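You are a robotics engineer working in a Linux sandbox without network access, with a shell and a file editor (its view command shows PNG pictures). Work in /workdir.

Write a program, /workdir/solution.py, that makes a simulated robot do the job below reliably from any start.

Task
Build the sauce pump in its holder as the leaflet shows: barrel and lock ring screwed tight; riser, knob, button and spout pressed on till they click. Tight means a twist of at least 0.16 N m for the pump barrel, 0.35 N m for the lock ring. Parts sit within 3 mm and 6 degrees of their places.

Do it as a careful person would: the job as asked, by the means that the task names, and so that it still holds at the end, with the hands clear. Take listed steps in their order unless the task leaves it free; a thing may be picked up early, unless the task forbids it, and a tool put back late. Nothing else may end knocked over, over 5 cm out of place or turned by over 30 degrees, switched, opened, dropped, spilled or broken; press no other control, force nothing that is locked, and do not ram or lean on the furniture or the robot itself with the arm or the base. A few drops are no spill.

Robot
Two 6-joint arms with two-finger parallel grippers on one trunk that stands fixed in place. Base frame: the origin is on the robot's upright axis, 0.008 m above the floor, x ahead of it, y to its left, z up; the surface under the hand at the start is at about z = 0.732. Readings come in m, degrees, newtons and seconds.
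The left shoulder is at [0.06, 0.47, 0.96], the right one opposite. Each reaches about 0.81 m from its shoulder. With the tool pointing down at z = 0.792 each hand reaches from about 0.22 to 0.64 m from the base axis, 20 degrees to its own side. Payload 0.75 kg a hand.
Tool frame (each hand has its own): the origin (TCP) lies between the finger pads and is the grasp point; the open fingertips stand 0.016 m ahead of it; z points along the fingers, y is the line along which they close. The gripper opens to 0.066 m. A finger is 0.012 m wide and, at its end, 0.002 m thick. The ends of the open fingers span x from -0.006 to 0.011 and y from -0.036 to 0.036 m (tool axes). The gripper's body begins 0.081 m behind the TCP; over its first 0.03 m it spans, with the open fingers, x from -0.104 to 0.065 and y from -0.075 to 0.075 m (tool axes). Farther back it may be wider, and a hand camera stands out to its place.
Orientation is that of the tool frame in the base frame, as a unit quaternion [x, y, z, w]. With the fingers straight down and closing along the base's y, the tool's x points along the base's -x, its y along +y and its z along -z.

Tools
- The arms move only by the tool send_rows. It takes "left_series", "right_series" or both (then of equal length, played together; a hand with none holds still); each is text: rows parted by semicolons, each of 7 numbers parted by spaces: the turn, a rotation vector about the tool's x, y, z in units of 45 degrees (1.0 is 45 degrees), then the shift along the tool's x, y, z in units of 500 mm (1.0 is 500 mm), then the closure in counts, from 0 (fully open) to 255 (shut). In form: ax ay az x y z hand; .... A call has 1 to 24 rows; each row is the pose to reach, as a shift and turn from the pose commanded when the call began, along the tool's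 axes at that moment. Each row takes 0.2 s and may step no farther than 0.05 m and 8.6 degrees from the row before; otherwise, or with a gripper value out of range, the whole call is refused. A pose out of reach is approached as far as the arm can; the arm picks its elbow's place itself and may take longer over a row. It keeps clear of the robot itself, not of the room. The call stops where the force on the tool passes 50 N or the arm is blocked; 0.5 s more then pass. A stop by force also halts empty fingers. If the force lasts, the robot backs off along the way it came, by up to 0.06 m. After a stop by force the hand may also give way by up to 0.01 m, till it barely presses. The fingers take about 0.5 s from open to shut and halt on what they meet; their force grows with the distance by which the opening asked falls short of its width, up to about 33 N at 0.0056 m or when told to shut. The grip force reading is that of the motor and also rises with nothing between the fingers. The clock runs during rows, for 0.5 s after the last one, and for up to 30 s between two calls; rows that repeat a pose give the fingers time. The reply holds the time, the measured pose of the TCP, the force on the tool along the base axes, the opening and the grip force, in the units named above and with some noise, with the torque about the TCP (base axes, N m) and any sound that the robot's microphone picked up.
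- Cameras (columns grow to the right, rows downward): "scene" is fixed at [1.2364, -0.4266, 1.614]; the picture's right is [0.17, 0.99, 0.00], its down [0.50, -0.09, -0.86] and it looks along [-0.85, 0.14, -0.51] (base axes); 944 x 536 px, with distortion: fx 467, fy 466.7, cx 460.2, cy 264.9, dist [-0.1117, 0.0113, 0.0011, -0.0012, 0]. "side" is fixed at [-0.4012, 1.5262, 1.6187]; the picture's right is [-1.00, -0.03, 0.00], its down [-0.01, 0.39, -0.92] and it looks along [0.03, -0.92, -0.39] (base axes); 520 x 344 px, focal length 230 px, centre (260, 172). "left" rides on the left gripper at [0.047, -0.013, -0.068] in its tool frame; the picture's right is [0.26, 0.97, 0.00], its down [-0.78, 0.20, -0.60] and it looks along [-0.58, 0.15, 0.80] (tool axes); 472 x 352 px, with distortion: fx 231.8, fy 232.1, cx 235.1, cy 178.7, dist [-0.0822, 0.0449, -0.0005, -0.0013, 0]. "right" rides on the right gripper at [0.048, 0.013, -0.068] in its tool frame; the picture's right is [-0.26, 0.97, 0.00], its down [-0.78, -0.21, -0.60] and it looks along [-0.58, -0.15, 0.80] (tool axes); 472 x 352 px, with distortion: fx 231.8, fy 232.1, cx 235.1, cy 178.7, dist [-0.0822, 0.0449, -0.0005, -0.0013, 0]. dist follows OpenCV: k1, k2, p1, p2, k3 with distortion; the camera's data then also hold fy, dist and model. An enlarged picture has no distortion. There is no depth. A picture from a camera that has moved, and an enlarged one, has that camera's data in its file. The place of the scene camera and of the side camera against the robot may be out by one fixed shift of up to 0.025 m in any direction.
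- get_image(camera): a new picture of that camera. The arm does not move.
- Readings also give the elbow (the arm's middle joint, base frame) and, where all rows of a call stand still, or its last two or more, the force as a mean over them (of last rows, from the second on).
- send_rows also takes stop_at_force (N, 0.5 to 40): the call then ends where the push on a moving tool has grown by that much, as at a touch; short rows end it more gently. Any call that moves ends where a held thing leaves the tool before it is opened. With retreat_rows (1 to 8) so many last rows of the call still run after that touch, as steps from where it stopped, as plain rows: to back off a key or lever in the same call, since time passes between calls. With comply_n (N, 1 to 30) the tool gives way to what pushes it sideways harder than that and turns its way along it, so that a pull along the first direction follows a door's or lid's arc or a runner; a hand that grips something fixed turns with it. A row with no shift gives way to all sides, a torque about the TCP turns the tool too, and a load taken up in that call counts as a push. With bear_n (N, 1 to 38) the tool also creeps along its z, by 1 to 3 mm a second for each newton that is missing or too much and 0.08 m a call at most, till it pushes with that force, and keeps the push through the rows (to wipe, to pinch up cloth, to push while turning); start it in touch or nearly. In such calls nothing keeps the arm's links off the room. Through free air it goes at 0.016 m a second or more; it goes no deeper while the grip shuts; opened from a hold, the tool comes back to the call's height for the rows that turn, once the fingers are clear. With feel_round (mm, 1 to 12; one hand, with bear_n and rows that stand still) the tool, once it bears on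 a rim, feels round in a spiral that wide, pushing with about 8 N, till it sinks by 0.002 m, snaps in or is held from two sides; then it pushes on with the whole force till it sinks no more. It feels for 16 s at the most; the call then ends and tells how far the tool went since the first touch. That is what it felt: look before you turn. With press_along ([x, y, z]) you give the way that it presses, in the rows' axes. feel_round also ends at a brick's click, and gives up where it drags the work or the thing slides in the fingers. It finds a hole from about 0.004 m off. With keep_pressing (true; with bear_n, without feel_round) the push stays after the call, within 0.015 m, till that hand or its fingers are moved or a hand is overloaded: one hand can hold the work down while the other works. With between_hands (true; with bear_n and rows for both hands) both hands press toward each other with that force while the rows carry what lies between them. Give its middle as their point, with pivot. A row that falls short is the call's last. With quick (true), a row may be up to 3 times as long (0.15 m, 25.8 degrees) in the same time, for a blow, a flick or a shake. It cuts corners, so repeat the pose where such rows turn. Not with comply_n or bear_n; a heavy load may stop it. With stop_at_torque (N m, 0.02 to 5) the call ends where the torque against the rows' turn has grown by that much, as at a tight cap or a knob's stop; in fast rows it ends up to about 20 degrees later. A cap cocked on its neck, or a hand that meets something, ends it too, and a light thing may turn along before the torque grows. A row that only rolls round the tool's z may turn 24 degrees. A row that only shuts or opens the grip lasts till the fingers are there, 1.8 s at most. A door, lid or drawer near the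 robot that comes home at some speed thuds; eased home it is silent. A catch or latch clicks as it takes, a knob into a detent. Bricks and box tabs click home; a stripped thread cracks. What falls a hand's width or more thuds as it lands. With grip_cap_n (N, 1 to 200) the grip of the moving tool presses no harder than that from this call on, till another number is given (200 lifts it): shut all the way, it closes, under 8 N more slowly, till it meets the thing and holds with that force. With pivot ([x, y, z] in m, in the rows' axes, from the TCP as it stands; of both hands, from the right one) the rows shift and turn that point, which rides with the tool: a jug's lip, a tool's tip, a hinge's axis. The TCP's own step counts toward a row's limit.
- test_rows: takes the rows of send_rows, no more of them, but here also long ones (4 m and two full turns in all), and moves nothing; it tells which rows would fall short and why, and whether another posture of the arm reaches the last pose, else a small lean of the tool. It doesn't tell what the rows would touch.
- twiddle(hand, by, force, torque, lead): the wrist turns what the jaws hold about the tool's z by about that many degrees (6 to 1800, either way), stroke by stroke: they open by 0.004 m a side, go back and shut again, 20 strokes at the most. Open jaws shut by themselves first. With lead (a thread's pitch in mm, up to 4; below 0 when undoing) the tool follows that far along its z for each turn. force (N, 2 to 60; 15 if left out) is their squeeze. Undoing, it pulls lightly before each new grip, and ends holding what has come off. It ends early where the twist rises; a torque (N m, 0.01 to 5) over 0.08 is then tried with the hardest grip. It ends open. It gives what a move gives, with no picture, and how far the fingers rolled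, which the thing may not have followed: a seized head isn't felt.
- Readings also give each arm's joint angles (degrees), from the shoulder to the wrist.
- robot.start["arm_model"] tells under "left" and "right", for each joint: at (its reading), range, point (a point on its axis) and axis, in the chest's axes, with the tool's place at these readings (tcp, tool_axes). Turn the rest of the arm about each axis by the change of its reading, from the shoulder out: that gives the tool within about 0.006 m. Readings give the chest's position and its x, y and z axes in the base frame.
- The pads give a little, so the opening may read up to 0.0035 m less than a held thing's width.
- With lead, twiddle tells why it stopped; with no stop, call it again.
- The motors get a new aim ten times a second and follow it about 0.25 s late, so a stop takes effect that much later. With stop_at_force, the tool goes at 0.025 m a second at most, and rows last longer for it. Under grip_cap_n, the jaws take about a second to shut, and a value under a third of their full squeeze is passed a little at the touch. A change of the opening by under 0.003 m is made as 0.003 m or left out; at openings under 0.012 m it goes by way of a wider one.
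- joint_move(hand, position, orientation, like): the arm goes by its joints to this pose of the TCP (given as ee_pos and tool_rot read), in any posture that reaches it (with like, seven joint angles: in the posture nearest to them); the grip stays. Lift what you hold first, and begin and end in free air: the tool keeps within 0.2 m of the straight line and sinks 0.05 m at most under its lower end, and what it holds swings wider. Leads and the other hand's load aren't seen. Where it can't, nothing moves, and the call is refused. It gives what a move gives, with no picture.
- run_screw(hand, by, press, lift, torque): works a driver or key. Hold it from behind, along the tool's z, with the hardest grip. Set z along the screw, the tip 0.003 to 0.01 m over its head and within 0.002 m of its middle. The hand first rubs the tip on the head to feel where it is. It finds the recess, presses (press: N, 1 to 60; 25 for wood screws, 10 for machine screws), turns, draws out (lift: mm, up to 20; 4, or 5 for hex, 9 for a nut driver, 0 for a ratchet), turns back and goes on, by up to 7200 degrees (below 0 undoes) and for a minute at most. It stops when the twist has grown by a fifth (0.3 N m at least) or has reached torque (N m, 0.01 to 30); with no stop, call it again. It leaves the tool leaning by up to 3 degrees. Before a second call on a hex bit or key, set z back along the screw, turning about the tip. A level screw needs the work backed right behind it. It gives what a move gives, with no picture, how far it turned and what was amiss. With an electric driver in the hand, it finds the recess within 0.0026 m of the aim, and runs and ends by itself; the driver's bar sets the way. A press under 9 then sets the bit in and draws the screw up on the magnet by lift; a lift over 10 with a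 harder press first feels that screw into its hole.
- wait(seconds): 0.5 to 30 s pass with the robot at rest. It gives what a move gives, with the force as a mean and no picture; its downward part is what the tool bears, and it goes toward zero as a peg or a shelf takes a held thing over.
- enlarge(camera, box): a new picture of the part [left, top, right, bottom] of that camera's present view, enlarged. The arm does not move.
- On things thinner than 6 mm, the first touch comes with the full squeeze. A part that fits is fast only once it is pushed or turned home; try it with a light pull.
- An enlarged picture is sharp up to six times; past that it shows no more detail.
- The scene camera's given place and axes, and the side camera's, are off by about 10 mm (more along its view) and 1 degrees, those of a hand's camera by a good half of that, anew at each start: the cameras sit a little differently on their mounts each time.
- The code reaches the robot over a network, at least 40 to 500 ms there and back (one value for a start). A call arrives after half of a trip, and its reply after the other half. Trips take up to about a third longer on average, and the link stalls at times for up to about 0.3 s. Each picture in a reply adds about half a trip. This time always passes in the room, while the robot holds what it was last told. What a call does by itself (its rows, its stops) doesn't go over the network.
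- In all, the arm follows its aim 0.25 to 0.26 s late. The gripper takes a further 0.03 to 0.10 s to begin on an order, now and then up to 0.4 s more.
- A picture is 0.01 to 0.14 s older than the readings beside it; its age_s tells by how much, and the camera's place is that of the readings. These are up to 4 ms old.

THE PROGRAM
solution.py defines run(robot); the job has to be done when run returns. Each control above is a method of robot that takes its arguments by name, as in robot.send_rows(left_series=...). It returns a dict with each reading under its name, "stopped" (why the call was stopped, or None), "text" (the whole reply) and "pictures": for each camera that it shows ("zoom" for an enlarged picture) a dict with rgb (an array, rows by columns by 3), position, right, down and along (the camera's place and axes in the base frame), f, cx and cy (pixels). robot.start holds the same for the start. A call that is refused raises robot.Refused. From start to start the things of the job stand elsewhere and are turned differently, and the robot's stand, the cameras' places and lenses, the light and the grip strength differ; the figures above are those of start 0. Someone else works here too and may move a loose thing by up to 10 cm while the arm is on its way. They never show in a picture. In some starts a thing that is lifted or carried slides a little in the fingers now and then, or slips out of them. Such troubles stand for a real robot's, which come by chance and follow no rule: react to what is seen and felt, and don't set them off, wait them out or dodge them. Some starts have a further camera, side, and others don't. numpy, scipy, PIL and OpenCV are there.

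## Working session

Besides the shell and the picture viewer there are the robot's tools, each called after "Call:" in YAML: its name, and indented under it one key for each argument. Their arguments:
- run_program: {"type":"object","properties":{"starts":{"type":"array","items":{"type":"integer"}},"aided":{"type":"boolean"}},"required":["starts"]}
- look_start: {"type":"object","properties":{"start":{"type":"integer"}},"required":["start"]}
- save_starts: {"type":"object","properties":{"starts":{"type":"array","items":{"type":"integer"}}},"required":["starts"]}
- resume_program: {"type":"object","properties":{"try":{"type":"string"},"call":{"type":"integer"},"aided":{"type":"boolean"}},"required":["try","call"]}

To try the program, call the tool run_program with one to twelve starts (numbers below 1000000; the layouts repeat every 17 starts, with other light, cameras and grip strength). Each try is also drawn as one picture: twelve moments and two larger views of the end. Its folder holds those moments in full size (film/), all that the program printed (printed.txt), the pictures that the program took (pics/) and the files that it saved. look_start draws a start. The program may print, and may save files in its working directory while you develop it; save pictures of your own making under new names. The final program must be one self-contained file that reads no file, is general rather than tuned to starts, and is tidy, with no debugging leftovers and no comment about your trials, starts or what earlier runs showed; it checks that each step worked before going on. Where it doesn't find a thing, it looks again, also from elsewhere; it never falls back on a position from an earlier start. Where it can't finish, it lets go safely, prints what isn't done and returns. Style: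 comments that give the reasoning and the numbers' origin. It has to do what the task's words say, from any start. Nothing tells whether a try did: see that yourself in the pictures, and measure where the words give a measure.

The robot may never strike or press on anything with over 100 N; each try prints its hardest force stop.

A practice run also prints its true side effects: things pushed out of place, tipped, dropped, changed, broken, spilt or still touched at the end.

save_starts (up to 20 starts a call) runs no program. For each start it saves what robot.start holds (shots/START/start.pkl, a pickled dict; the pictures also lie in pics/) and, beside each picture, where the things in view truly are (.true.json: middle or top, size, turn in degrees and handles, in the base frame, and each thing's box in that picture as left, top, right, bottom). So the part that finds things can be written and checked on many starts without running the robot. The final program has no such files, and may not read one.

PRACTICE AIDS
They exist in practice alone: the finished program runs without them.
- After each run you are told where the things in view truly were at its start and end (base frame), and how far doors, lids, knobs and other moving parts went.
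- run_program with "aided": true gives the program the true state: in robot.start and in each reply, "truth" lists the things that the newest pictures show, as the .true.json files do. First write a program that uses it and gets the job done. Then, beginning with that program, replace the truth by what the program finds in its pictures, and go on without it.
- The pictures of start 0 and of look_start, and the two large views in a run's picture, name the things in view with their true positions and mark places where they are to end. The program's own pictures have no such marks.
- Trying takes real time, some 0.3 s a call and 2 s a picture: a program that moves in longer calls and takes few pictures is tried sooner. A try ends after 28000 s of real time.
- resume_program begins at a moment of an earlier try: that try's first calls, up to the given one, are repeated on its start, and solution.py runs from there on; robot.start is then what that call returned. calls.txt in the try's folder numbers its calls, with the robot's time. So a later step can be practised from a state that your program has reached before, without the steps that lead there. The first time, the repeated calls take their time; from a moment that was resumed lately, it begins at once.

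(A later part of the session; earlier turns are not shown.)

```bash
cd /workdir && wc -l src/*.py && cat dev/build.py dev/go.sh dev/sum.sh dev/f.sh dev/ed.py && cat src/a_geometry.py src/b_arm.py
```

```text
   110 src/a_geometry.py
   240 src/b_arm.py
    64 src/c_view.py
    95 src/d_calibrate.py
   179 src/e_shapes.py
   139 src/f_parts.py
    20 src/g_gripper.py
   124 src/h_fit.py
   195 src/i_find.py
   175 src/j_bench.py
   151 src/k_search.py
   216 src/l_plan.py
   196 src/m_handle.py
   383 src/n_build.py
  2287 total
"""python3 dev/build.py [main file]: concatenates src/*.py (and an experiment's main) into solution.py and dev/sol.py"""
import sys,glob
src=''.join(open(f).read() for f in sorted(glob.glob('/workdir/src/*.py')))
src+='\n\nimport builtins\ndef log(*a): getattr(builtins,"LOG",print)(*a)\n'
open('/workdir/dev/sol.py','w').write(src)
if len(sys.argv)>1:
    src+=open('/workdir/dev/prelude.py').read()+open(sys.argv[1]).read()
open('/workdir/solution.py','w').write(src)
#!/bin/bash
# dev/go.sh            -> full run;  dev/go.sh 040_start17 s3 -> resume after checkpoint s3 (prints the call number)
cd /workdir
if [ -z "$1" ]; then python3 dev/build.py dev/exp_all.py; exit; fi
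n=$([ "$2" = stock ] && echo 0 || echo $(( ${2#s} + 1 )))
sed "s|^RESUME=None|RESUME=('$1/$2.pkl',$n)|" dev/exp_all.py > tmp/exp_res.py; python3 dev/build.py tmp/exp_res.py
grep "checkpoint $2$" runs/$1/log.txt
#!/bin/bash
# dev/sum.sh 041 -> troubles and ends of that batch
for r in /workdir/runs/$1*; do echo "== $(basename $r)"; awk '/ STEP /{s=$4" "$5} /stock .* None|ASIDE|END|Error/{print substr($0,1,150)} /TROUBLE/{print substr($1" "s": "substr($0,index($0,"TROUBLE")+8),1,150)}' $r/log.txt | tail -${2:-12}; done
f () 
{ 
    grep -v "settle\| gap \|stock \|plan \|checkp" runs/$1/log.txt | awk -v a=$2 -v b=$3 '{n=substr($1,2)+0} n>=a&&n<=b' | cut -c1-${4:-240}
}
def sub(p,*pairs):
    p='/workdir/src/'+p if '/' not in p else '/workdir/'+p; s=open(p).read()
    for a,b in pairs:
        if isinstance(a,tuple): i=s.index(a[0]); j=s.index(a[1],i) if a[1] else len(s); s=s[:i]+b+s[j:]
        else: assert a in s,(p,a); s=s.replace(a,b)
    open(p,'w').write(s)
import itertools
from collections import namedtuple
from functools import cache, cached_property
from heapq import heappop, heappush
from operator import itemgetter

import cv2
import numpy as np
from scipy.spatial import ConvexHull, cKDTree
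from scipy.spatial.distance import cdist
from scipy.spatial.transform import Rotation

# Lengths are in metres and poses are 4 x 4 matrices in the base frame, unless a name says otherwise.
MM = 0.001
UP = np.array([0.0, 0.0, 1.0])


class Trouble(Exception):
    """A step did not work out."""


class Lost(Trouble):
    """A part is not where it was thought to be."""


class Unseen(Trouble):
    """A spot is out of the cameras' reach."""


# ---------------------------------------------------------------- geometry

def rot(vector):
    return cv2.Rodrigues(np.asarray(vector, float))[0]


def rotvec(matrix):
    return Rotation.from_matrix(matrix).as_rotvec()


def rot_x(degrees):
    return rot([np.radians(degrees), 0, 0])


def rot_y(degrees):
    return rot([0, np.radians(degrees), 0])


def rot_z(degrees):
    return rot([0, 0, np.radians(degrees)])


def pose(rotation=np.eye(3), position=(0, 0, 0)):
    result = np.eye(4)
    result[:3, :3], result[:3, 3] = rotation, position
    return result


def inverse(frame):
    return pose(frame[:3, :3].T, -frame[:3, :3].T @ frame[:3, 3])


def apply(frame, points):
    return np.asarray(points) @ frame[:3, :3].T + frame[:3, 3]


def shifted(frame, shift):
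    return pose(frame[:3, :3], frame[:3, 3] + shift)


def turned(frame, rotation, about):
    return pose(rotation @ frame[:3, :3], about + rotation @ (frame[:3, 3] - about))


def drawn_back(tool, by):
    return tool @ pose(position=[0, 0, -by])


def unit(vectors):
    return vectors / np.maximum(np.linalg.norm(vectors, axis=-1, keepdims=True), 1e-12)


def length(vector):
    return float(np.linalg.norm(vector))


def angle_between(a, b):
    return float(np.degrees(np.arctan2(length(np.cross(a, b)), np.dot(a, b))))


def bearing(vector):
    return float(np.degrees(np.arctan2(vector[1], vector[0])))


def wrap(degrees):
    return (degrees + 180) % 360 - 180


def between(start, end, share):
    turn = rotvec(start[:3, :3].T @ end[:3, :3])
    return pose(start[:3, :3] @ rot(turn * share), start[:3, 3] + share * (end[:3, 3] - start[:3, 3]))


def distance(a, b):
    """Metres and degrees between two poses."""
    return length(a[:3, 3] - b[:3, 3]), np.degrees(length(rotvec(a[:3, :3].T @ b[:3, :3])))


def tool_pose(position, heading, lean, roll=0):
    """Fingers pointing down, then leant so that their tips point toward the heading."""
    return pose(rot_z(heading) @ rot_y(-lean) @ np.diag([-1.0, 1.0, -1.0]) @ rot_z(roll), position)


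# ---------------------------------------------------------------- arms

# Link lengths and joint ranges as in robot.start["arm_model"], whose third joint is a dummy.
JOINTS = [0, 1, 3, 4, 5, 6]
UPPER_ARM = np.array([0.06, 0.0, 0.30])
FOREARM, HAND = 0.30, 0.1997
# The ranges are narrowed to stay clear of the stretched elbow and the straight wrist.
LOWEST = np.radians([-120, -70, 24, -110, 10, -173])
HIGHEST = np.radians([120, 69.7, 165, 110, 122, 173])
PLATFORM_EDGE = (0.21, 0.845)  # x and z: the robot keeps the hands this far from the platform that it stands on
FULL_GAP = 0.066
STIFFNESS = np.array([150, 290, 370, 80, 135, 18])  # N m a radian, measured against the fixed holder
EASE = (0.5, 0.33, 0.22, 0.16, 0.12, 0.09, 0.06, 0.03, 0)


class Arm:
    """One arm. Poses and joints given to it are true ones: its calibration turns them into the motors' terms."""

    def __init__(self, robot, name):
        self.robot, self.name = robot, name
        self.side = 1 if name == "left" else -1
        self.shoulder = np.array([0.06, 0.47 * self.side, 0.96])
        self.offset = np.zeros(6)
        self.closure, self.snaps = 0, 0
        self.read(robot.start)
        self.aim, self.doubt, self.stickiness = self.motors.copy(), np.full(6, 8.0), np.ones(6)
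        self.given_mount = inverse(self.forward(self.motors)) @ given_place(robot.start["pictures"][name])
        self.mount = self.given_mount
        self.lens = robot.start["pictures"][name]

    def chain(self, q):
        """The tool's pose, and a point on each joint's axis and its direction. The left arm mirrors the right."""
        s = -self.side
        r = rot([0, 0, s * q[0]])
        axes = [s * UP, r[:, 1], r[:, 1]]
        r = r @ rot([0, q[1], 0])
        elbow = self.shoulder + r @ UPPER_ARM
        r = r @ rot([0, q[2] - np.pi / 2, 0])
        wrist = elbow + FOREARM * r[:, 0]
        axes.append(s * r[:, 0])
        r = r @ rot([s * q[3], 0, 0])
        axes.append(r[:, 1])
        r = r @ rot([0, q[4], 0])
        axes.append(s * r[:, 0])
        r = r @ rot([s * q[5], 0, 0])
        tool = pose(np.column_stack([-r[:, 2], r[:, 1], r[:, 0]]), wrist + HAND * r[:, 0])
        return tool, np.array([self.shoulder, self.shoulder, elbow, wrist, wrist, wrist]), np.array(axes)

    def forward(self, q):
        return self.chain(q)[0]

    def solve(self, tools):
        """Joints (elbow up, wrist bent down) for one pose or a stack of them, and whether the arm can take them."""
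        tools = np.asarray(tools)
        reach = tools[..., :3, 3] - HAND * tools[..., :3, 2] - self.shoulder
        heading = np.arctan2(reach[..., 1], reach[..., 0])
        out, span = np.hypot(reach[..., 0], reach[..., 1]), np.linalg.norm(reach, axis=-1)
        upper, crank = length(UPPER_ARM), np.arctan2(UPPER_ARM[0], UPPER_ARM[2])
        bend = np.arccos(np.clip((span ** 2 - upper ** 2 - FOREARM ** 2) / (2 * upper * FOREARM), -1, 1))
        rise = np.arctan2(FOREARM * np.sin(bend), upper + FOREARM * np.cos(bend))
        q1, q2 = np.arctan2(out, reach[..., 2]) - rise - crank, bend + crank
        pitch = q1 + q2 - np.pi / 2
        along = np.stack([np.cos(heading) * np.cos(pitch), np.sin(heading) * np.cos(pitch), -np.sin(pitch)], -1)
        across = np.stack([-np.sin(heading), np.cos(heading), 0 * heading], -1)
        normal = np.cross(along, across)
        x, y, z = (tools[..., :3, k] for k in range(3))
        q3 = np.arctan2((z * across).sum(-1), -(z * normal).sum(-1))
        q4 = np.arccos(np.clip((z * along).sum(-1), -1, 1))
        q5 = np.arctan2((y * along).sum(-1), -(x * along).sum(-1))
        s = -self.side
        q = np.stack([s * heading, q1, q2, s * q3, q4, s * q5], -1)
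        corners = tools[..., 0:3:2, :3] @ HAND_BODY.points.T + tools[..., 0:3:2, 3:]
        clear = np.any(corners > np.c_[list(PLATFORM_EDGE)], axis=-2).all(-1)
        return q, clear & (self.overshoot(q) < 0)

    def overshoot(self, q):
        """How far a posture lies beyond the joints' ranges."""
        return np.maximum(LOWEST + self.offset - q, q - self.offset - HIGHEST).max(-1)

    def reaches(self, tools):
        return bool(np.all(self.solve(tools)[1]))

    def postures(self, tools):
        """Joints for poses that were planned to be in range, and may since have shifted a little."""
        q = self.solve(tools)[0]
        if np.any(self.overshoot(q) > np.radians(5)):
            raise Trouble("the arm does not reach there")
        return q

    @property
    def q(self):
        return self.motors + self.offset

    @property
    def tool(self):
        return self.forward(self.q)

    def read(self, reply):
        """Take in a reply. The joints read to 0.1 degrees only, so the TCP's place (0.1 mm) sharpens them."""
        self.reply = reply
        coarse = np.radians(np.array(reply[self.name + "_joint angles"])[JOINTS])
        tool, points, axes = self.chain(coarse)
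        lever = np.cross(axes, tool[:3, 3] - points).T
        miss = np.array(reply[self.name + "_ee_pos"]) - tool[:3, 3]
        self.motors = coarse + lever.T @ np.linalg.solve(lever @ lever.T + 0.02 * np.eye(3), miss)
        self.gap = reply[self.name + "_finger_gap"]
        self.force = np.array(reply[self.name + "_ft_force"])
        self.moment = np.array(reply[self.name + "_moment"])
        self.snaps += any(sound in str(reply.get("heard")) for sound in ("snap", "click"))

    def friction(self, q):
        """How far each joint sags beyond its aim, and how far friction makes it drag behind.

        Measured on both arms. The shoulder's figures grow with the wrist's distance, that is with its load.
        """
        reach = UPPER_ARM[0] * np.cos(q[1]) + UPPER_ARM[2] * np.sin(q[1]) + FOREARM * np.sin(q[1] + q[2])
        return (np.radians([0, 2.4 * reach + 0.13, 0.4, 0, 0, 0]),
                np.radians([0.16, 1.2 * reach + 0.52, 0.35, 0.17, 0.2, 0.2]) * self.stickiness)

    def steps(self, start, end):
        """Aims from start to end, halved until each is within what a row may step."""
        shift, turn = distance(self.forward(start), self.forward(end))
        if shift < 0.048 and turn < 8.3:
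            return [end]
        return self.steps(start, (start + end) / 2) + self.steps((start + end) / 2, end)

    def send(self, aims):
        """Play aims as rows."""
        rows = [row for start, end in zip([self.aim, *aims], aims) for row in self.steps(start, end)]
        for first in range(0, len(rows), 24):
            origin, text = inverse(self.forward(self.aim)), []
            for aim in rows[first:first + 24]:
                step = origin @ self.forward(aim)
                numbers = np.r_[np.degrees(rotvec(step[:3, :3])) / 45, step[:3, 3] / 0.5]
                text.append(" ".join(f"{n:.5f}" for n in numbers) + f" {self.closure}")
            self.aim = aim
            self.read(self.robot.send_rows(**{self.name + "_series": ";".join(text)}))
            if self.reply["stopped"]:
                self.aim, self.doubt = self.motors.copy(), np.full(6, 8.0)
                if "left the tool" in self.reply["stopped"]:
                    raise Lost("it slipped out of the fingers")
                raise Trouble("the arm met something")

    def lead(self, path):
        """Aims that take the joints through postures against their friction, and how far each last turns one way."""
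        aims, last, run = [], self.motors, np.zeros(6)
        for q in np.asarray(path) - self.offset:
            sag, drag = self.friction(q)
            step = np.where(np.abs(q - last) > np.radians(0.03), q - last, 0)
            last, run = last + step, np.where(step * run < 0, 0, run) + step
            aims.append(q - sag + drag * np.clip(run / np.radians(0.15), -1, 1))
        return aims, run

    def follow(self, path, ease=False):
        """Go through postures in free air."""
        aims, run = self.lead(path)
        step = path[-1] - (path[-2] if len(path) > 1 else self.q)
        # Ending in tiny steps halves the scatter. After a fast end the wrist needs a little longer to arrive.
        tail = EASE if ease else [0] * int(min(1 + np.degrees(np.abs(step).max()) / 2, 3))
        self.send(aims[:-1] + [aims[-1] - share * step for share in tail])
        self.learn(np.sign(run) * (np.abs(run) > np.radians(0.6)))

    def bear(self, tools, force, point=(0, 0, 0)):
        """Go through poses in touch with the work, pushing a point of the tool down.

        Each joint is wound up by its own share of the load. Aiming lower instead would also push the work sideways.
        """
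        path = self.postures(tools)
        aims = self.lead(path)[0]
        for aim, q in zip(aims, path):
            tool, joints, axes = self.chain(q)
            torques = -force * np.cross(axes, apply(tool, point) - joints)[:, 2]
            if force:
                sag, drag = self.friction(q)
                aim[1] = q[1] - self.offset[1] - sag[1] + drag[1]
            aim += torques / STIFFNESS
        self.send(aims)

    def learn(self, ways):
        """Correct the aim and the friction: a joint that was just moved one way trails by exactly its drag."""
        sag, drag = self.friction(self.motors)
        lead = self.motors - sag - self.aim
        miss = np.where(ways, lead + ways * drag, lead - np.clip(lead, -drag, drag))
        gain = self.doubt / (self.doubt + 1)
        self.aim = self.aim + gain * miss
        self.stickiness = np.clip(self.stickiness * (1 - 0.15 * (1 - gain) * ways * miss / drag), 0.5, 1.6)
        self.doubt = np.where(ways, self.doubt * (1 - gain) + 0.25, self.doubt)

    def line(self, start, goal, step=0.03):
        shift, turn = distance(start, goal)
        count = int(max(shift / step, turn / 7)) + 1
        return self.postures([between(start, goal, (k + 1) / count) for k in range(count)])

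    def arc(self, start, goal, step=0.04):
        """Postures from start to goal with all joints turning evenly, which never leaves their ranges."""
        coarse = [self.forward(start + (goal - start) * k / 8) for k in range(9)]
        shift, turn = np.max([distance(a, b) for a, b in zip(coarse, coarse[1:])], axis=0) * 8
        count = int(max(shift / step, turn / 7.5)) + 1
        return np.array([start + (goal - start) * (k + 1) / count for k in range(count)])

    def move(self, goal, step=0.03):
        self.follow(self.line(self.tool, goal, step))

    def settle(self, goal, way, tolerance, point=(0, 0, 0), tries=5):
        """Come to a pose along a way, and come again while a point of the tool misses by more than tolerance.

        Each move lands about a millimetre off by chance, and a small correction would not overcome the friction.
        """
        path = self.line(self.tool, goal, 5 * MM)
        for _ in range(tries):
            self.follow(path, True)
            miss = apply(self.tool, point) - apply(goal, point)
            log("  settle", miss / MM)
            if length(miss - 0.5 * (miss @ way) * way) < tolerance:
                break
            path, tolerance = self.solve([shifted(goal, -back * MM * way) for back in (12, 12, 7, 3, 0)])[0], 1.15 * tolerance

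    def want_gap(self, gap):
        self.closure = int(round(255 * (1 - np.clip(gap / FULL_GAP, 0, 1))))

    def set_gap(self, gap):
        self.want_gap(gap)
        self.send([self.aim])

    def picture(self):
        return View(self.robot.get_image(camera=self.name)["pictures"][self.name], self)

    def close_up(self, points, margin=1.15):
        """An enlarged picture that just holds these points, or a plain one if they are spread widely."""
        plain = View(self.lens, self, self.motors)
        pixels, size = plain.project(points), np.array(plain.rgb.shape[1::-1])
        low, high = np.clip(pixels.min(0), 0, size), np.clip(pixels.max(0), 0, size)
        half = size / 2 * max(margin * np.max((high - low) / size), 1 / 6)
        if half[0] > 0.42 * size[0]:
            return self.picture()
        middle = np.clip((low + high) / 2, half, size - half)
        box = [int(round(n)) for n in np.r_[middle - half, middle + half]]
        return View(self.robot.enlarge(camera=self.name, box=box)["pictures"]["zoom"], self)
```

```bash
cd /workdir && cat src/j_bench.py src/k_search.py
```

```text
# ---------------------------------------------------------------- moving about and looking

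SAFE = 20 * MM  # kept from all things on the way; the arm cuts corners by up to 15 mm
FLOOR = 40 * MM  # a further height kept on the way: together they clear a lying barrel that someone has moved


class Thing:
    def __init__(self, kind, place):
        self.kind, self.shape, self.place, self.views = kind, kind.shape, kind.like(place), []

    @property
    def middle(self):
        return apply(self.place, self.shape.middle)

    @property
    def skin(self):
        return apply(self.place, self.shape.skin)


def strain(q):
    """A cost for postures near the joints' limits, where the arm is least exact and has no room to correct."""
    _, shoulder, elbow, forearm, wrist, roll = np.moveaxis(np.abs(np.degrees(q)), -1, 0)
    excess = [(shoulder - 65) / 4, (50 - elbow) / 18, (forearm - 60) / 35, (35 - wrist) / 15, (wrist - 103) / 14,
              (roll - 150) / 18]
    return (np.maximum(excess, 0) ** 2).sum(0)


def hand_clearance(points, gap):
    """Least distances of the fingers and of the gripper's body from points in tool axes."""
    folded = np.stack([points[..., 0], np.abs(points[..., 1]) - gap / 2, points[..., 2]], -1)
    return FINGERS[1].depth(folded).min(-1, initial=1), HAND_BODY.depth(points).min(-1, initial=1)


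def hand_corners(gap):
    return np.vstack([apply(place, shape.points) for shape, place in fingers_at(np.eye(4), gap)])


class Bench:
    """The arms and what is known to lie on the table. One arm works at a time while the other is parked."""

    def __init__(self, robot):
        self.arms = [Arm(robot, "left"), Arm(robot, "right")]
        self.table, self.things, self.shunned = 0.738, [], []
        self.edges = self.neutral = self.working = None
        self.held = self.grip = self.width = self.origin = None

    def margin(self, points):
        """How far points lie within the table's edges."""
        return -(points[..., :2] @ self.edges[:, :2].T + self.edges[:, 2]).max(-1)

    def obstacles(self, *but):
        return np.vstack([np.zeros((0, 3))] + [thing.skin for thing in self.things if thing not in (self.held, *but)])

    def hiders(self, *but):
        return [(thing.shape, thing.place) for thing in self.things if thing not in but]

    def clearance(self, arm, q, points, gap=None):
        """The least distances of an arm and its load from these points and from the level floor above the table."""
        tool, joints, _ = arm.chain(q)
        local, gap = apply(inverse(tool), points), arm.gap if gap is None else gap
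        local = local[np.linalg.norm(local + [0, 0, 0.06], axis=1) < 0.26]
        corners = np.vstack([hand_corners(gap), HAND_BODY.points])
        forearm = joints[3] - joints[2]
        high = points[points[:, 2] > joints[3, 2] - 0.1] - joints[2]
        high -= np.outer(np.clip(high @ forearm / FOREARM ** 2, 0, 1), forearm)
        gaps = [*hand_clearance(local, gap), np.linalg.norm(high, axis=1).min(initial=1) - 45 * MM]
        if self.held and arm is self.working:
            shape = self.held.shape
            corners = np.vstack([corners, apply(self.grip, shape.skin)])
            local = apply(inverse(self.grip), local)
            gaps.append(shape.depth(local[np.linalg.norm(local - shape.middle, axis=1) < shape.radius + SAFE]).min(initial=1))
        return np.array([min(gaps), (corners @ tool[2, :3]).min() + tool[2, 3] - self.table - FLOOR])

    def climb(self, arm, q, back, height):
        """Postures from q back along the fingers, then up to a height; toward the shoulder if the reach needs it."""
        path = [q]
        for by in np.arange(0.025, back + 0.01, 0.025):
            posture, fine = arm.solve(drawn_back(arm.forward(q), by))
            if not fine:
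                break
            path.append(posture)
        for _ in range(20):
            tool = arm.forward(path[-1])
            rise, inward = min(self.table + height - tool[2, 3], 0.03), unit((arm.shoulder - tool[:3, 3]) * [1, 1, 0])
            if rise < 3 * MM:
                break
            choices, fine = arm.solve([shifted(tool, rise * UP + pull * inward) for pull in np.arange(0, 0.05, 0.005)])
            fine &= np.abs(choices - path[-1]).max(1) < 0.5
            path.append(choices[fine.argmax()] if fine.any() else path[-1] - [0, rise / 0.5, 0, 0, 0, 0])
        return path

    def travel(self, arm, goal, gap=None):
        """Go to a posture by the lowest way that is free. The fingers take a new gap once they have climbed clear."""
        if self.working not in (None, arm):
            self.travel(self.working, PARKED)
        self.working, points = arm, self.obstacles()
        ends = [(q, width, self.clearance(arm, q, points, width) - 3 * MM, arm.forward(q)[:3, 3])
                for q, width in ((arm.q, None), (goal, gap))]

        @cache
        def lack(q, width):
            # Near its ends the way may be as tight as they are.
            needed = np.min([room + np.array([0.25, 0.5]) * length(arm.forward(q)[:3, 3] - end)
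                             for _, _, room, end in ends], axis=0).clip(max=SAFE)
            return max(*(needed - self.clearance(arm, q, points, width)) / needed.clip(4 * MM), 0)

        def rated(path, width):
            return max(lack(tuple(q), width) for q in path), path

        best = (0.7, None, None)
        for height in (0, 0.08, 0.11, 0.14, 0.18, 0.22, 0.27, 0.33, 0.4):
            up, down = (min((rated(self.climb(arm, q, back, height), width) for back in (0, 0.05, 0.1)), key=itemgetter(0))
                        for q, width, _, _ in ends)
            across = rated([up[1][-1], *arm.arc(up[1][-1], down[1][-1], 0.03)], gap)
            best = min(best, (max(up[0], across[0], down[0]), up[1][1:], across[1][1:] + down[1][-2::-1]), key=itemgetter(0))
            if best[0] == 0:
                break
        if best[0]: log(" travel lack", round(best[0], 2))
        _, up, rest = best
        if rest is None:
            raise Trouble("there is no free way for the arm")
        if gap is not None:
            if up:
                arm.follow(up)
            arm.want_gap(gap)
        arm.follow(rest if gap is not None else up + rest)

    def viewpoint(self, arms, thing, slant):
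        """An arm and a posture from which a thing shows at about this slant, from a side not seen yet."""
        middle, points, choices = thing.middle, self.obstacles(), []
        back = max(2.6 * thing.shape.radius - 0.1, 0)
        # Where the thing is to stand in tool axes: ahead of the fingers, or on the side that the camera faces.
        stances = np.array([(0.005, 0, 0.1), (0.005, 0, 0.15), (-0.05, 0, 0.08), (-0.1, 0, 0.06), (-0.08, 0, 0.15)])
        stances += back * unit(stances - [0.047, 0, -0.068])
        for arm in arms:
            outward = bearing(middle - arm.shoulder)
            turns = [tool_pose((0, 0, 0), outward + side, lean, roll - side) for roll in range(-150, 151, 30)
                     for side, lean in ((0, 0), (0, 20), (0, 40), (0, 55), (60, 30), (-60, 30), (180, 20))]
            tools = np.array([shifted(turn, middle - turn[:3, :3] @ stance) for turn in turns for stance in stances])
            q, fine = arm.solve(tools)
            sights = (tools @ arm.mount)[:, :3, 3] - middle
            cost = (strain(q) + np.abs(q - arm.q).max(1) / 3 + 1.5 * (arm is not self.working)
                    + 15 * np.linalg.norm(sights, axis=1) + np.abs(np.degrees(np.arccos(unit(sights)[:, 2])) - slant) / 10)
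            for view in thing.views[-3:]:
                cost += 5 * np.exp(7 * (unit(sights) @ unit(view.eye - middle) - 1))
            choices += [(cost[k], arm, q[k], middle + sights[k]) for k in np.nonzero(fine)[0]]
        best, marks = (np.inf, None, None), thing.skin[::len(thing.skin) // 20 + 1]
        for cost, arm, q, eye in sorted(choices, key=itemgetter(0)):
            if cost >= best[0]:
                break
            if self.clearance(arm, q, points).min() > SAFE:
                hidden = [shape.hides(apply(inverse(place), marks), apply(inverse(place), eye))
                          for shape, place in self.hiders(thing)]
                best = min(best, (cost + 6 * np.any(hidden, axis=0).mean(), arm, q), key=itemgetter(0))
        if best[1] is None:
            raise Unseen(f"no camera gets a view of the {thing.kind.name}")
        return best[1:]

    def snap(self, arm, thing, margin=8 * MM):
        """A close-up of a thing from where the arm stands."""
        around = margin * np.vstack([np.eye(3), -np.eye(3)])
        thing.views.append(arm.close_up((thing.skin[::5, None] + around).reshape(-1, 3)))

    def look(self, thing, slant, margin=8 * MM):
        arm, q = self.viewpoint([self.working] if self.held else self.arms, thing, slant)
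        self.travel(arm, q)
        self.snap(arm, thing, margin)

    def measure(self, thing, spread, count=2):
        """Fit a thing to its newest close-ups. Returns the share of its lines that were met."""
        place, share = fit(thing.shape, thing.place, thing.views[-count:], spread, hiders=self.hiders(thing))
        thing.place = thing.kind.like(place, thing.place)
        return share


# ---------------------------------------------------------------- taking stock

TABLE_AREA = (0.18, -0.75), (0.86, 0.72)  # all that the arms reach
# Close-ups meet 40 to 75 % of a thing's lines where it is, and a quarter at the most where it is not.
FOUND = 0.3


def sunk(bench, kind, place, *but):
    """How deep a thing would be in the table or in the things known."""
    points = apply(place, kind.shape.skin[::3])
    depths = [shape.depth(apply(inverse(its_place), points)).min() for shape, its_place in bench.hiders(*but)
              if length(apply(its_place, shape.middle) - points.mean(0)) < shape.radius + kind.shape.radius]
    return -min([points[:, 2].min() - bench.table, *depths])


def suspects(bench, kind, chart, rests, carrier):
    """Rated poses where a thing of this kind may lie, on a carrier or (with None) anywhere."""
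    outline_of_carrier = carrier and cKDTree(carrier.skin[:, :2])

    def allowed(points):
        return outline_of_carrier.query(points[:, :2])[0] < 10 * MM if carrier else bench.margin(points) > -0.05

    guesses = chart.guesses(kind, rests, allowed, bench.neutral, 8)
    if kind is BALL and not carrier:
        guesses = guesses[:4] + chart.sparkles(bench.neutral, allowed)
    rated = []
    for score, place in guesses:
        if score < 0.4 * guesses[0][0] or kind is LEAFLET and place[0, 0] < 0.5:
            continue
        views = carrier and carrier.views or chart.best_views(apply(place, kind.shape.middle))
        # What lies on a carrier may lean on its rim.
        spread = (4, 4, 4, 6, 6, 6) if carrier else (4, 4, 2, 2, 2, 6) if kind in PARTS else (4, 4, 1, 0.3, 0.3, 3)
        place, share = fit(kind.shape, place, views, spread, hiders=[(carrier.shape, carrier.place)] if carrier else [])
        rated.append(((share + 0.5 * score) * ramp(sunk(bench, kind, place), 12 * MM, 5 * MM), place))
    return rated


def examine(bench, kind, places):
    """Take two close-ups where these poses lie. Returns how well the best of them proves true, and that thing."""
    def merit(place, share):
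        # The table's height is known to 2 mm, and the shapes overlap by up to 1 mm where they touch.
        overlap = sunk(bench, kind, place) - 1 * MM - 2 * MM * (apply(place, kind.shape.points)[:, 2].min() < bench.table)
        return share * ramp(overlap, min(8 * MM, 0.4 * kind.shape.radius), 0)

    thing = Thing(kind, places[0])
    try:
        for slant in (15, 40):
            bench.look(thing, slant, 15 * MM)
    except Unseen:
        return 0, None
    if kind.symmetry != "ball" and abs(thing.place[2, 2]) < 0.7:
        # A lying thing is easily taken end for end, and may have rolled.
        places += [turned(thing.place, rot_z(180), thing.middle)]
        places += [places[0] @ pose(rot_z(roll)) for roll in (-14, 14, -28, 28, -45, 45) if kind.symmetry == "none"]
    hiders = bench.hiders()
    fits = [fit(kind.shape, place, thing.views, (5, 5, 3, 4, 4, 6), hiders=hiders) for place in places]
    thing.place = kind.like(max(fits, key=lambda entry: merit(*entry))[0])
    share = bench.measure(thing, (1.5, 1.5, 1.5, 2, 2, 2))
    log("examined", kind.name, thing.middle.round(3), round(share, 2), round(sunk(bench, kind, thing.place) / MM, 1), round(merit(thing.place, share), 2))
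    known = any(other.kind is kind and length(other.middle - thing.middle) < 6 * MM for other in bench.things)
    return merit(thing.place, share) * (not known), thing


def hunt(bench, kind, chart, rests):
    """A thing of this kind that the chart shows besides those known, or None."""
    rated = suspects(bench, kind, chart, rests, None)
    rating, place = max(rated, key=itemgetter(0), default=(0, None))
    if kind in (LEAFLET, DISH):
        return Thing(kind, place) if rating > 0.55 else None
    if rating > 0.7 and kind not in (HOLDER, BOARD):
        return Thing(kind, place)
    for carrier in bench.things:
        if carrier.kind in CARRIERS and kind not in (HOLDER, BOARD) and rating < 0.45:
            rated += suspects(bench, kind, chart, rests, carrier)
    places = [place for rating, place in sorted(rated, key=itemgetter(0), reverse=True) if rating > 0.15]
    best = (FOUND, None)
    for count in range(10):
        # A middling fit counts only if the next few sites do no better.
        if not places or best[1] and best[0] > FOUND + 0.15 - 0.04 * count:
            break
        site = [length(apply(place, kind.shape.middle) - apply(places[0], kind.shape.middle)) < 0.6 * kind.shape.radius + 4 * MM
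                for place in places]
        best = max(best, examine(bench, kind, [place for place, here in zip(places, site) if here][:5]), key=itemgetter(0))
        places = [place for place, here in zip(places, site) if not here]
    return best[1]


def sweep(bench):
    """Pictures of the whole table."""
    views = []
    for arm in bench.arms:
        for q in SURVEY:
            bench.travel(arm, q)
            views.append(arm.picture())
    return views


def take_stock(bench):
    """Calibrate, then find the things; the plainest first, so that they no longer pass for the harder ones."""
    for arm in bench.arms:
        arm.follow(arm.arc(arm.q, PARKED))
    views = sweep(bench)
    bench.table, veins = calibrate(bench.arms, views, bench.table)
    bench.edges = ConvexHull(veins).equations
    log("calibrated", round(bench.table, 4), len(veins))
    chart = Chart(views, bench.table, *TABLE_AREA)
    # The tall things come before any that need a close look, which brings the hand low.
    for kind in (LID, LEAFLET, PISTON, DISH, BLOCK, HOLDER, BOARD, GUIDE, BUTTON, RING, LOCK_RING, KNOB, SPRING,
                 BARREL, RISER, SPOUT, BALL):
        for _ in range(kind.count):
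            thing = hunt(bench, kind, chart, kind.usual_rests())
            log("stock", kind.name, thing and thing.middle.round(3))
            if thing:
                bench.things.append(thing)
                chart.erase(kind, thing.place)
                if kind is LID:
                    bench.neutral = chart.cast_of(kind, thing.place)
        dishes = [thing.place for thing in bench.things if thing.kind is kind is DISH]
        if dishes:
            nearest = max(dishes, key=lambda place: place[1, 3])
            bench.things.append(Thing(RECIPE_CORNER, nearest @ pose(rot_z(180 * (nearest[0, 0] < 0)))))


def chart_around(bench, point):
    """A chart of the table within 16 cm of a point, from new pictures."""
    views = []
    for offset in ((0, 0), (0.07, 0.07), (0.07, -0.07), (-0.07, -0.07), (-0.07, 0.07)):
        spot = Thing(LID, pose(position=[*(point[:2] + offset), bench.table]))
        try:
            arm, q = bench.viewpoint(bench.arms, spot, 10)
        except Unseen:
            continue
        bench.travel(arm, q)
        views.append(arm.picture())
    return Chart(views, bench.table, point[:2] - 0.16, point[:2] + 0.16)


def find_again(bench, kind, point=None):
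    """Look for a thing that is missing, however it lies: round the point where it was last, then everywhere."""
    for everywhere in (False, True) if point is not None else (True,):
        chart = Chart(sweep(bench), bench.table, *TABLE_AREA) if everywhere else chart_around(bench, point)
        for other in bench.things:
            if other.place[2, 3] < bench.table + Chart.CEILING:
                chart.erase(other.kind, other.place)
        for rests in (kind.usual_rests(), kind.rests):
            thing = hunt(bench, kind, chart, rests)
            if thing:
                return thing
    raise Trouble(f"the {kind.name} is nowhere to be seen")
```

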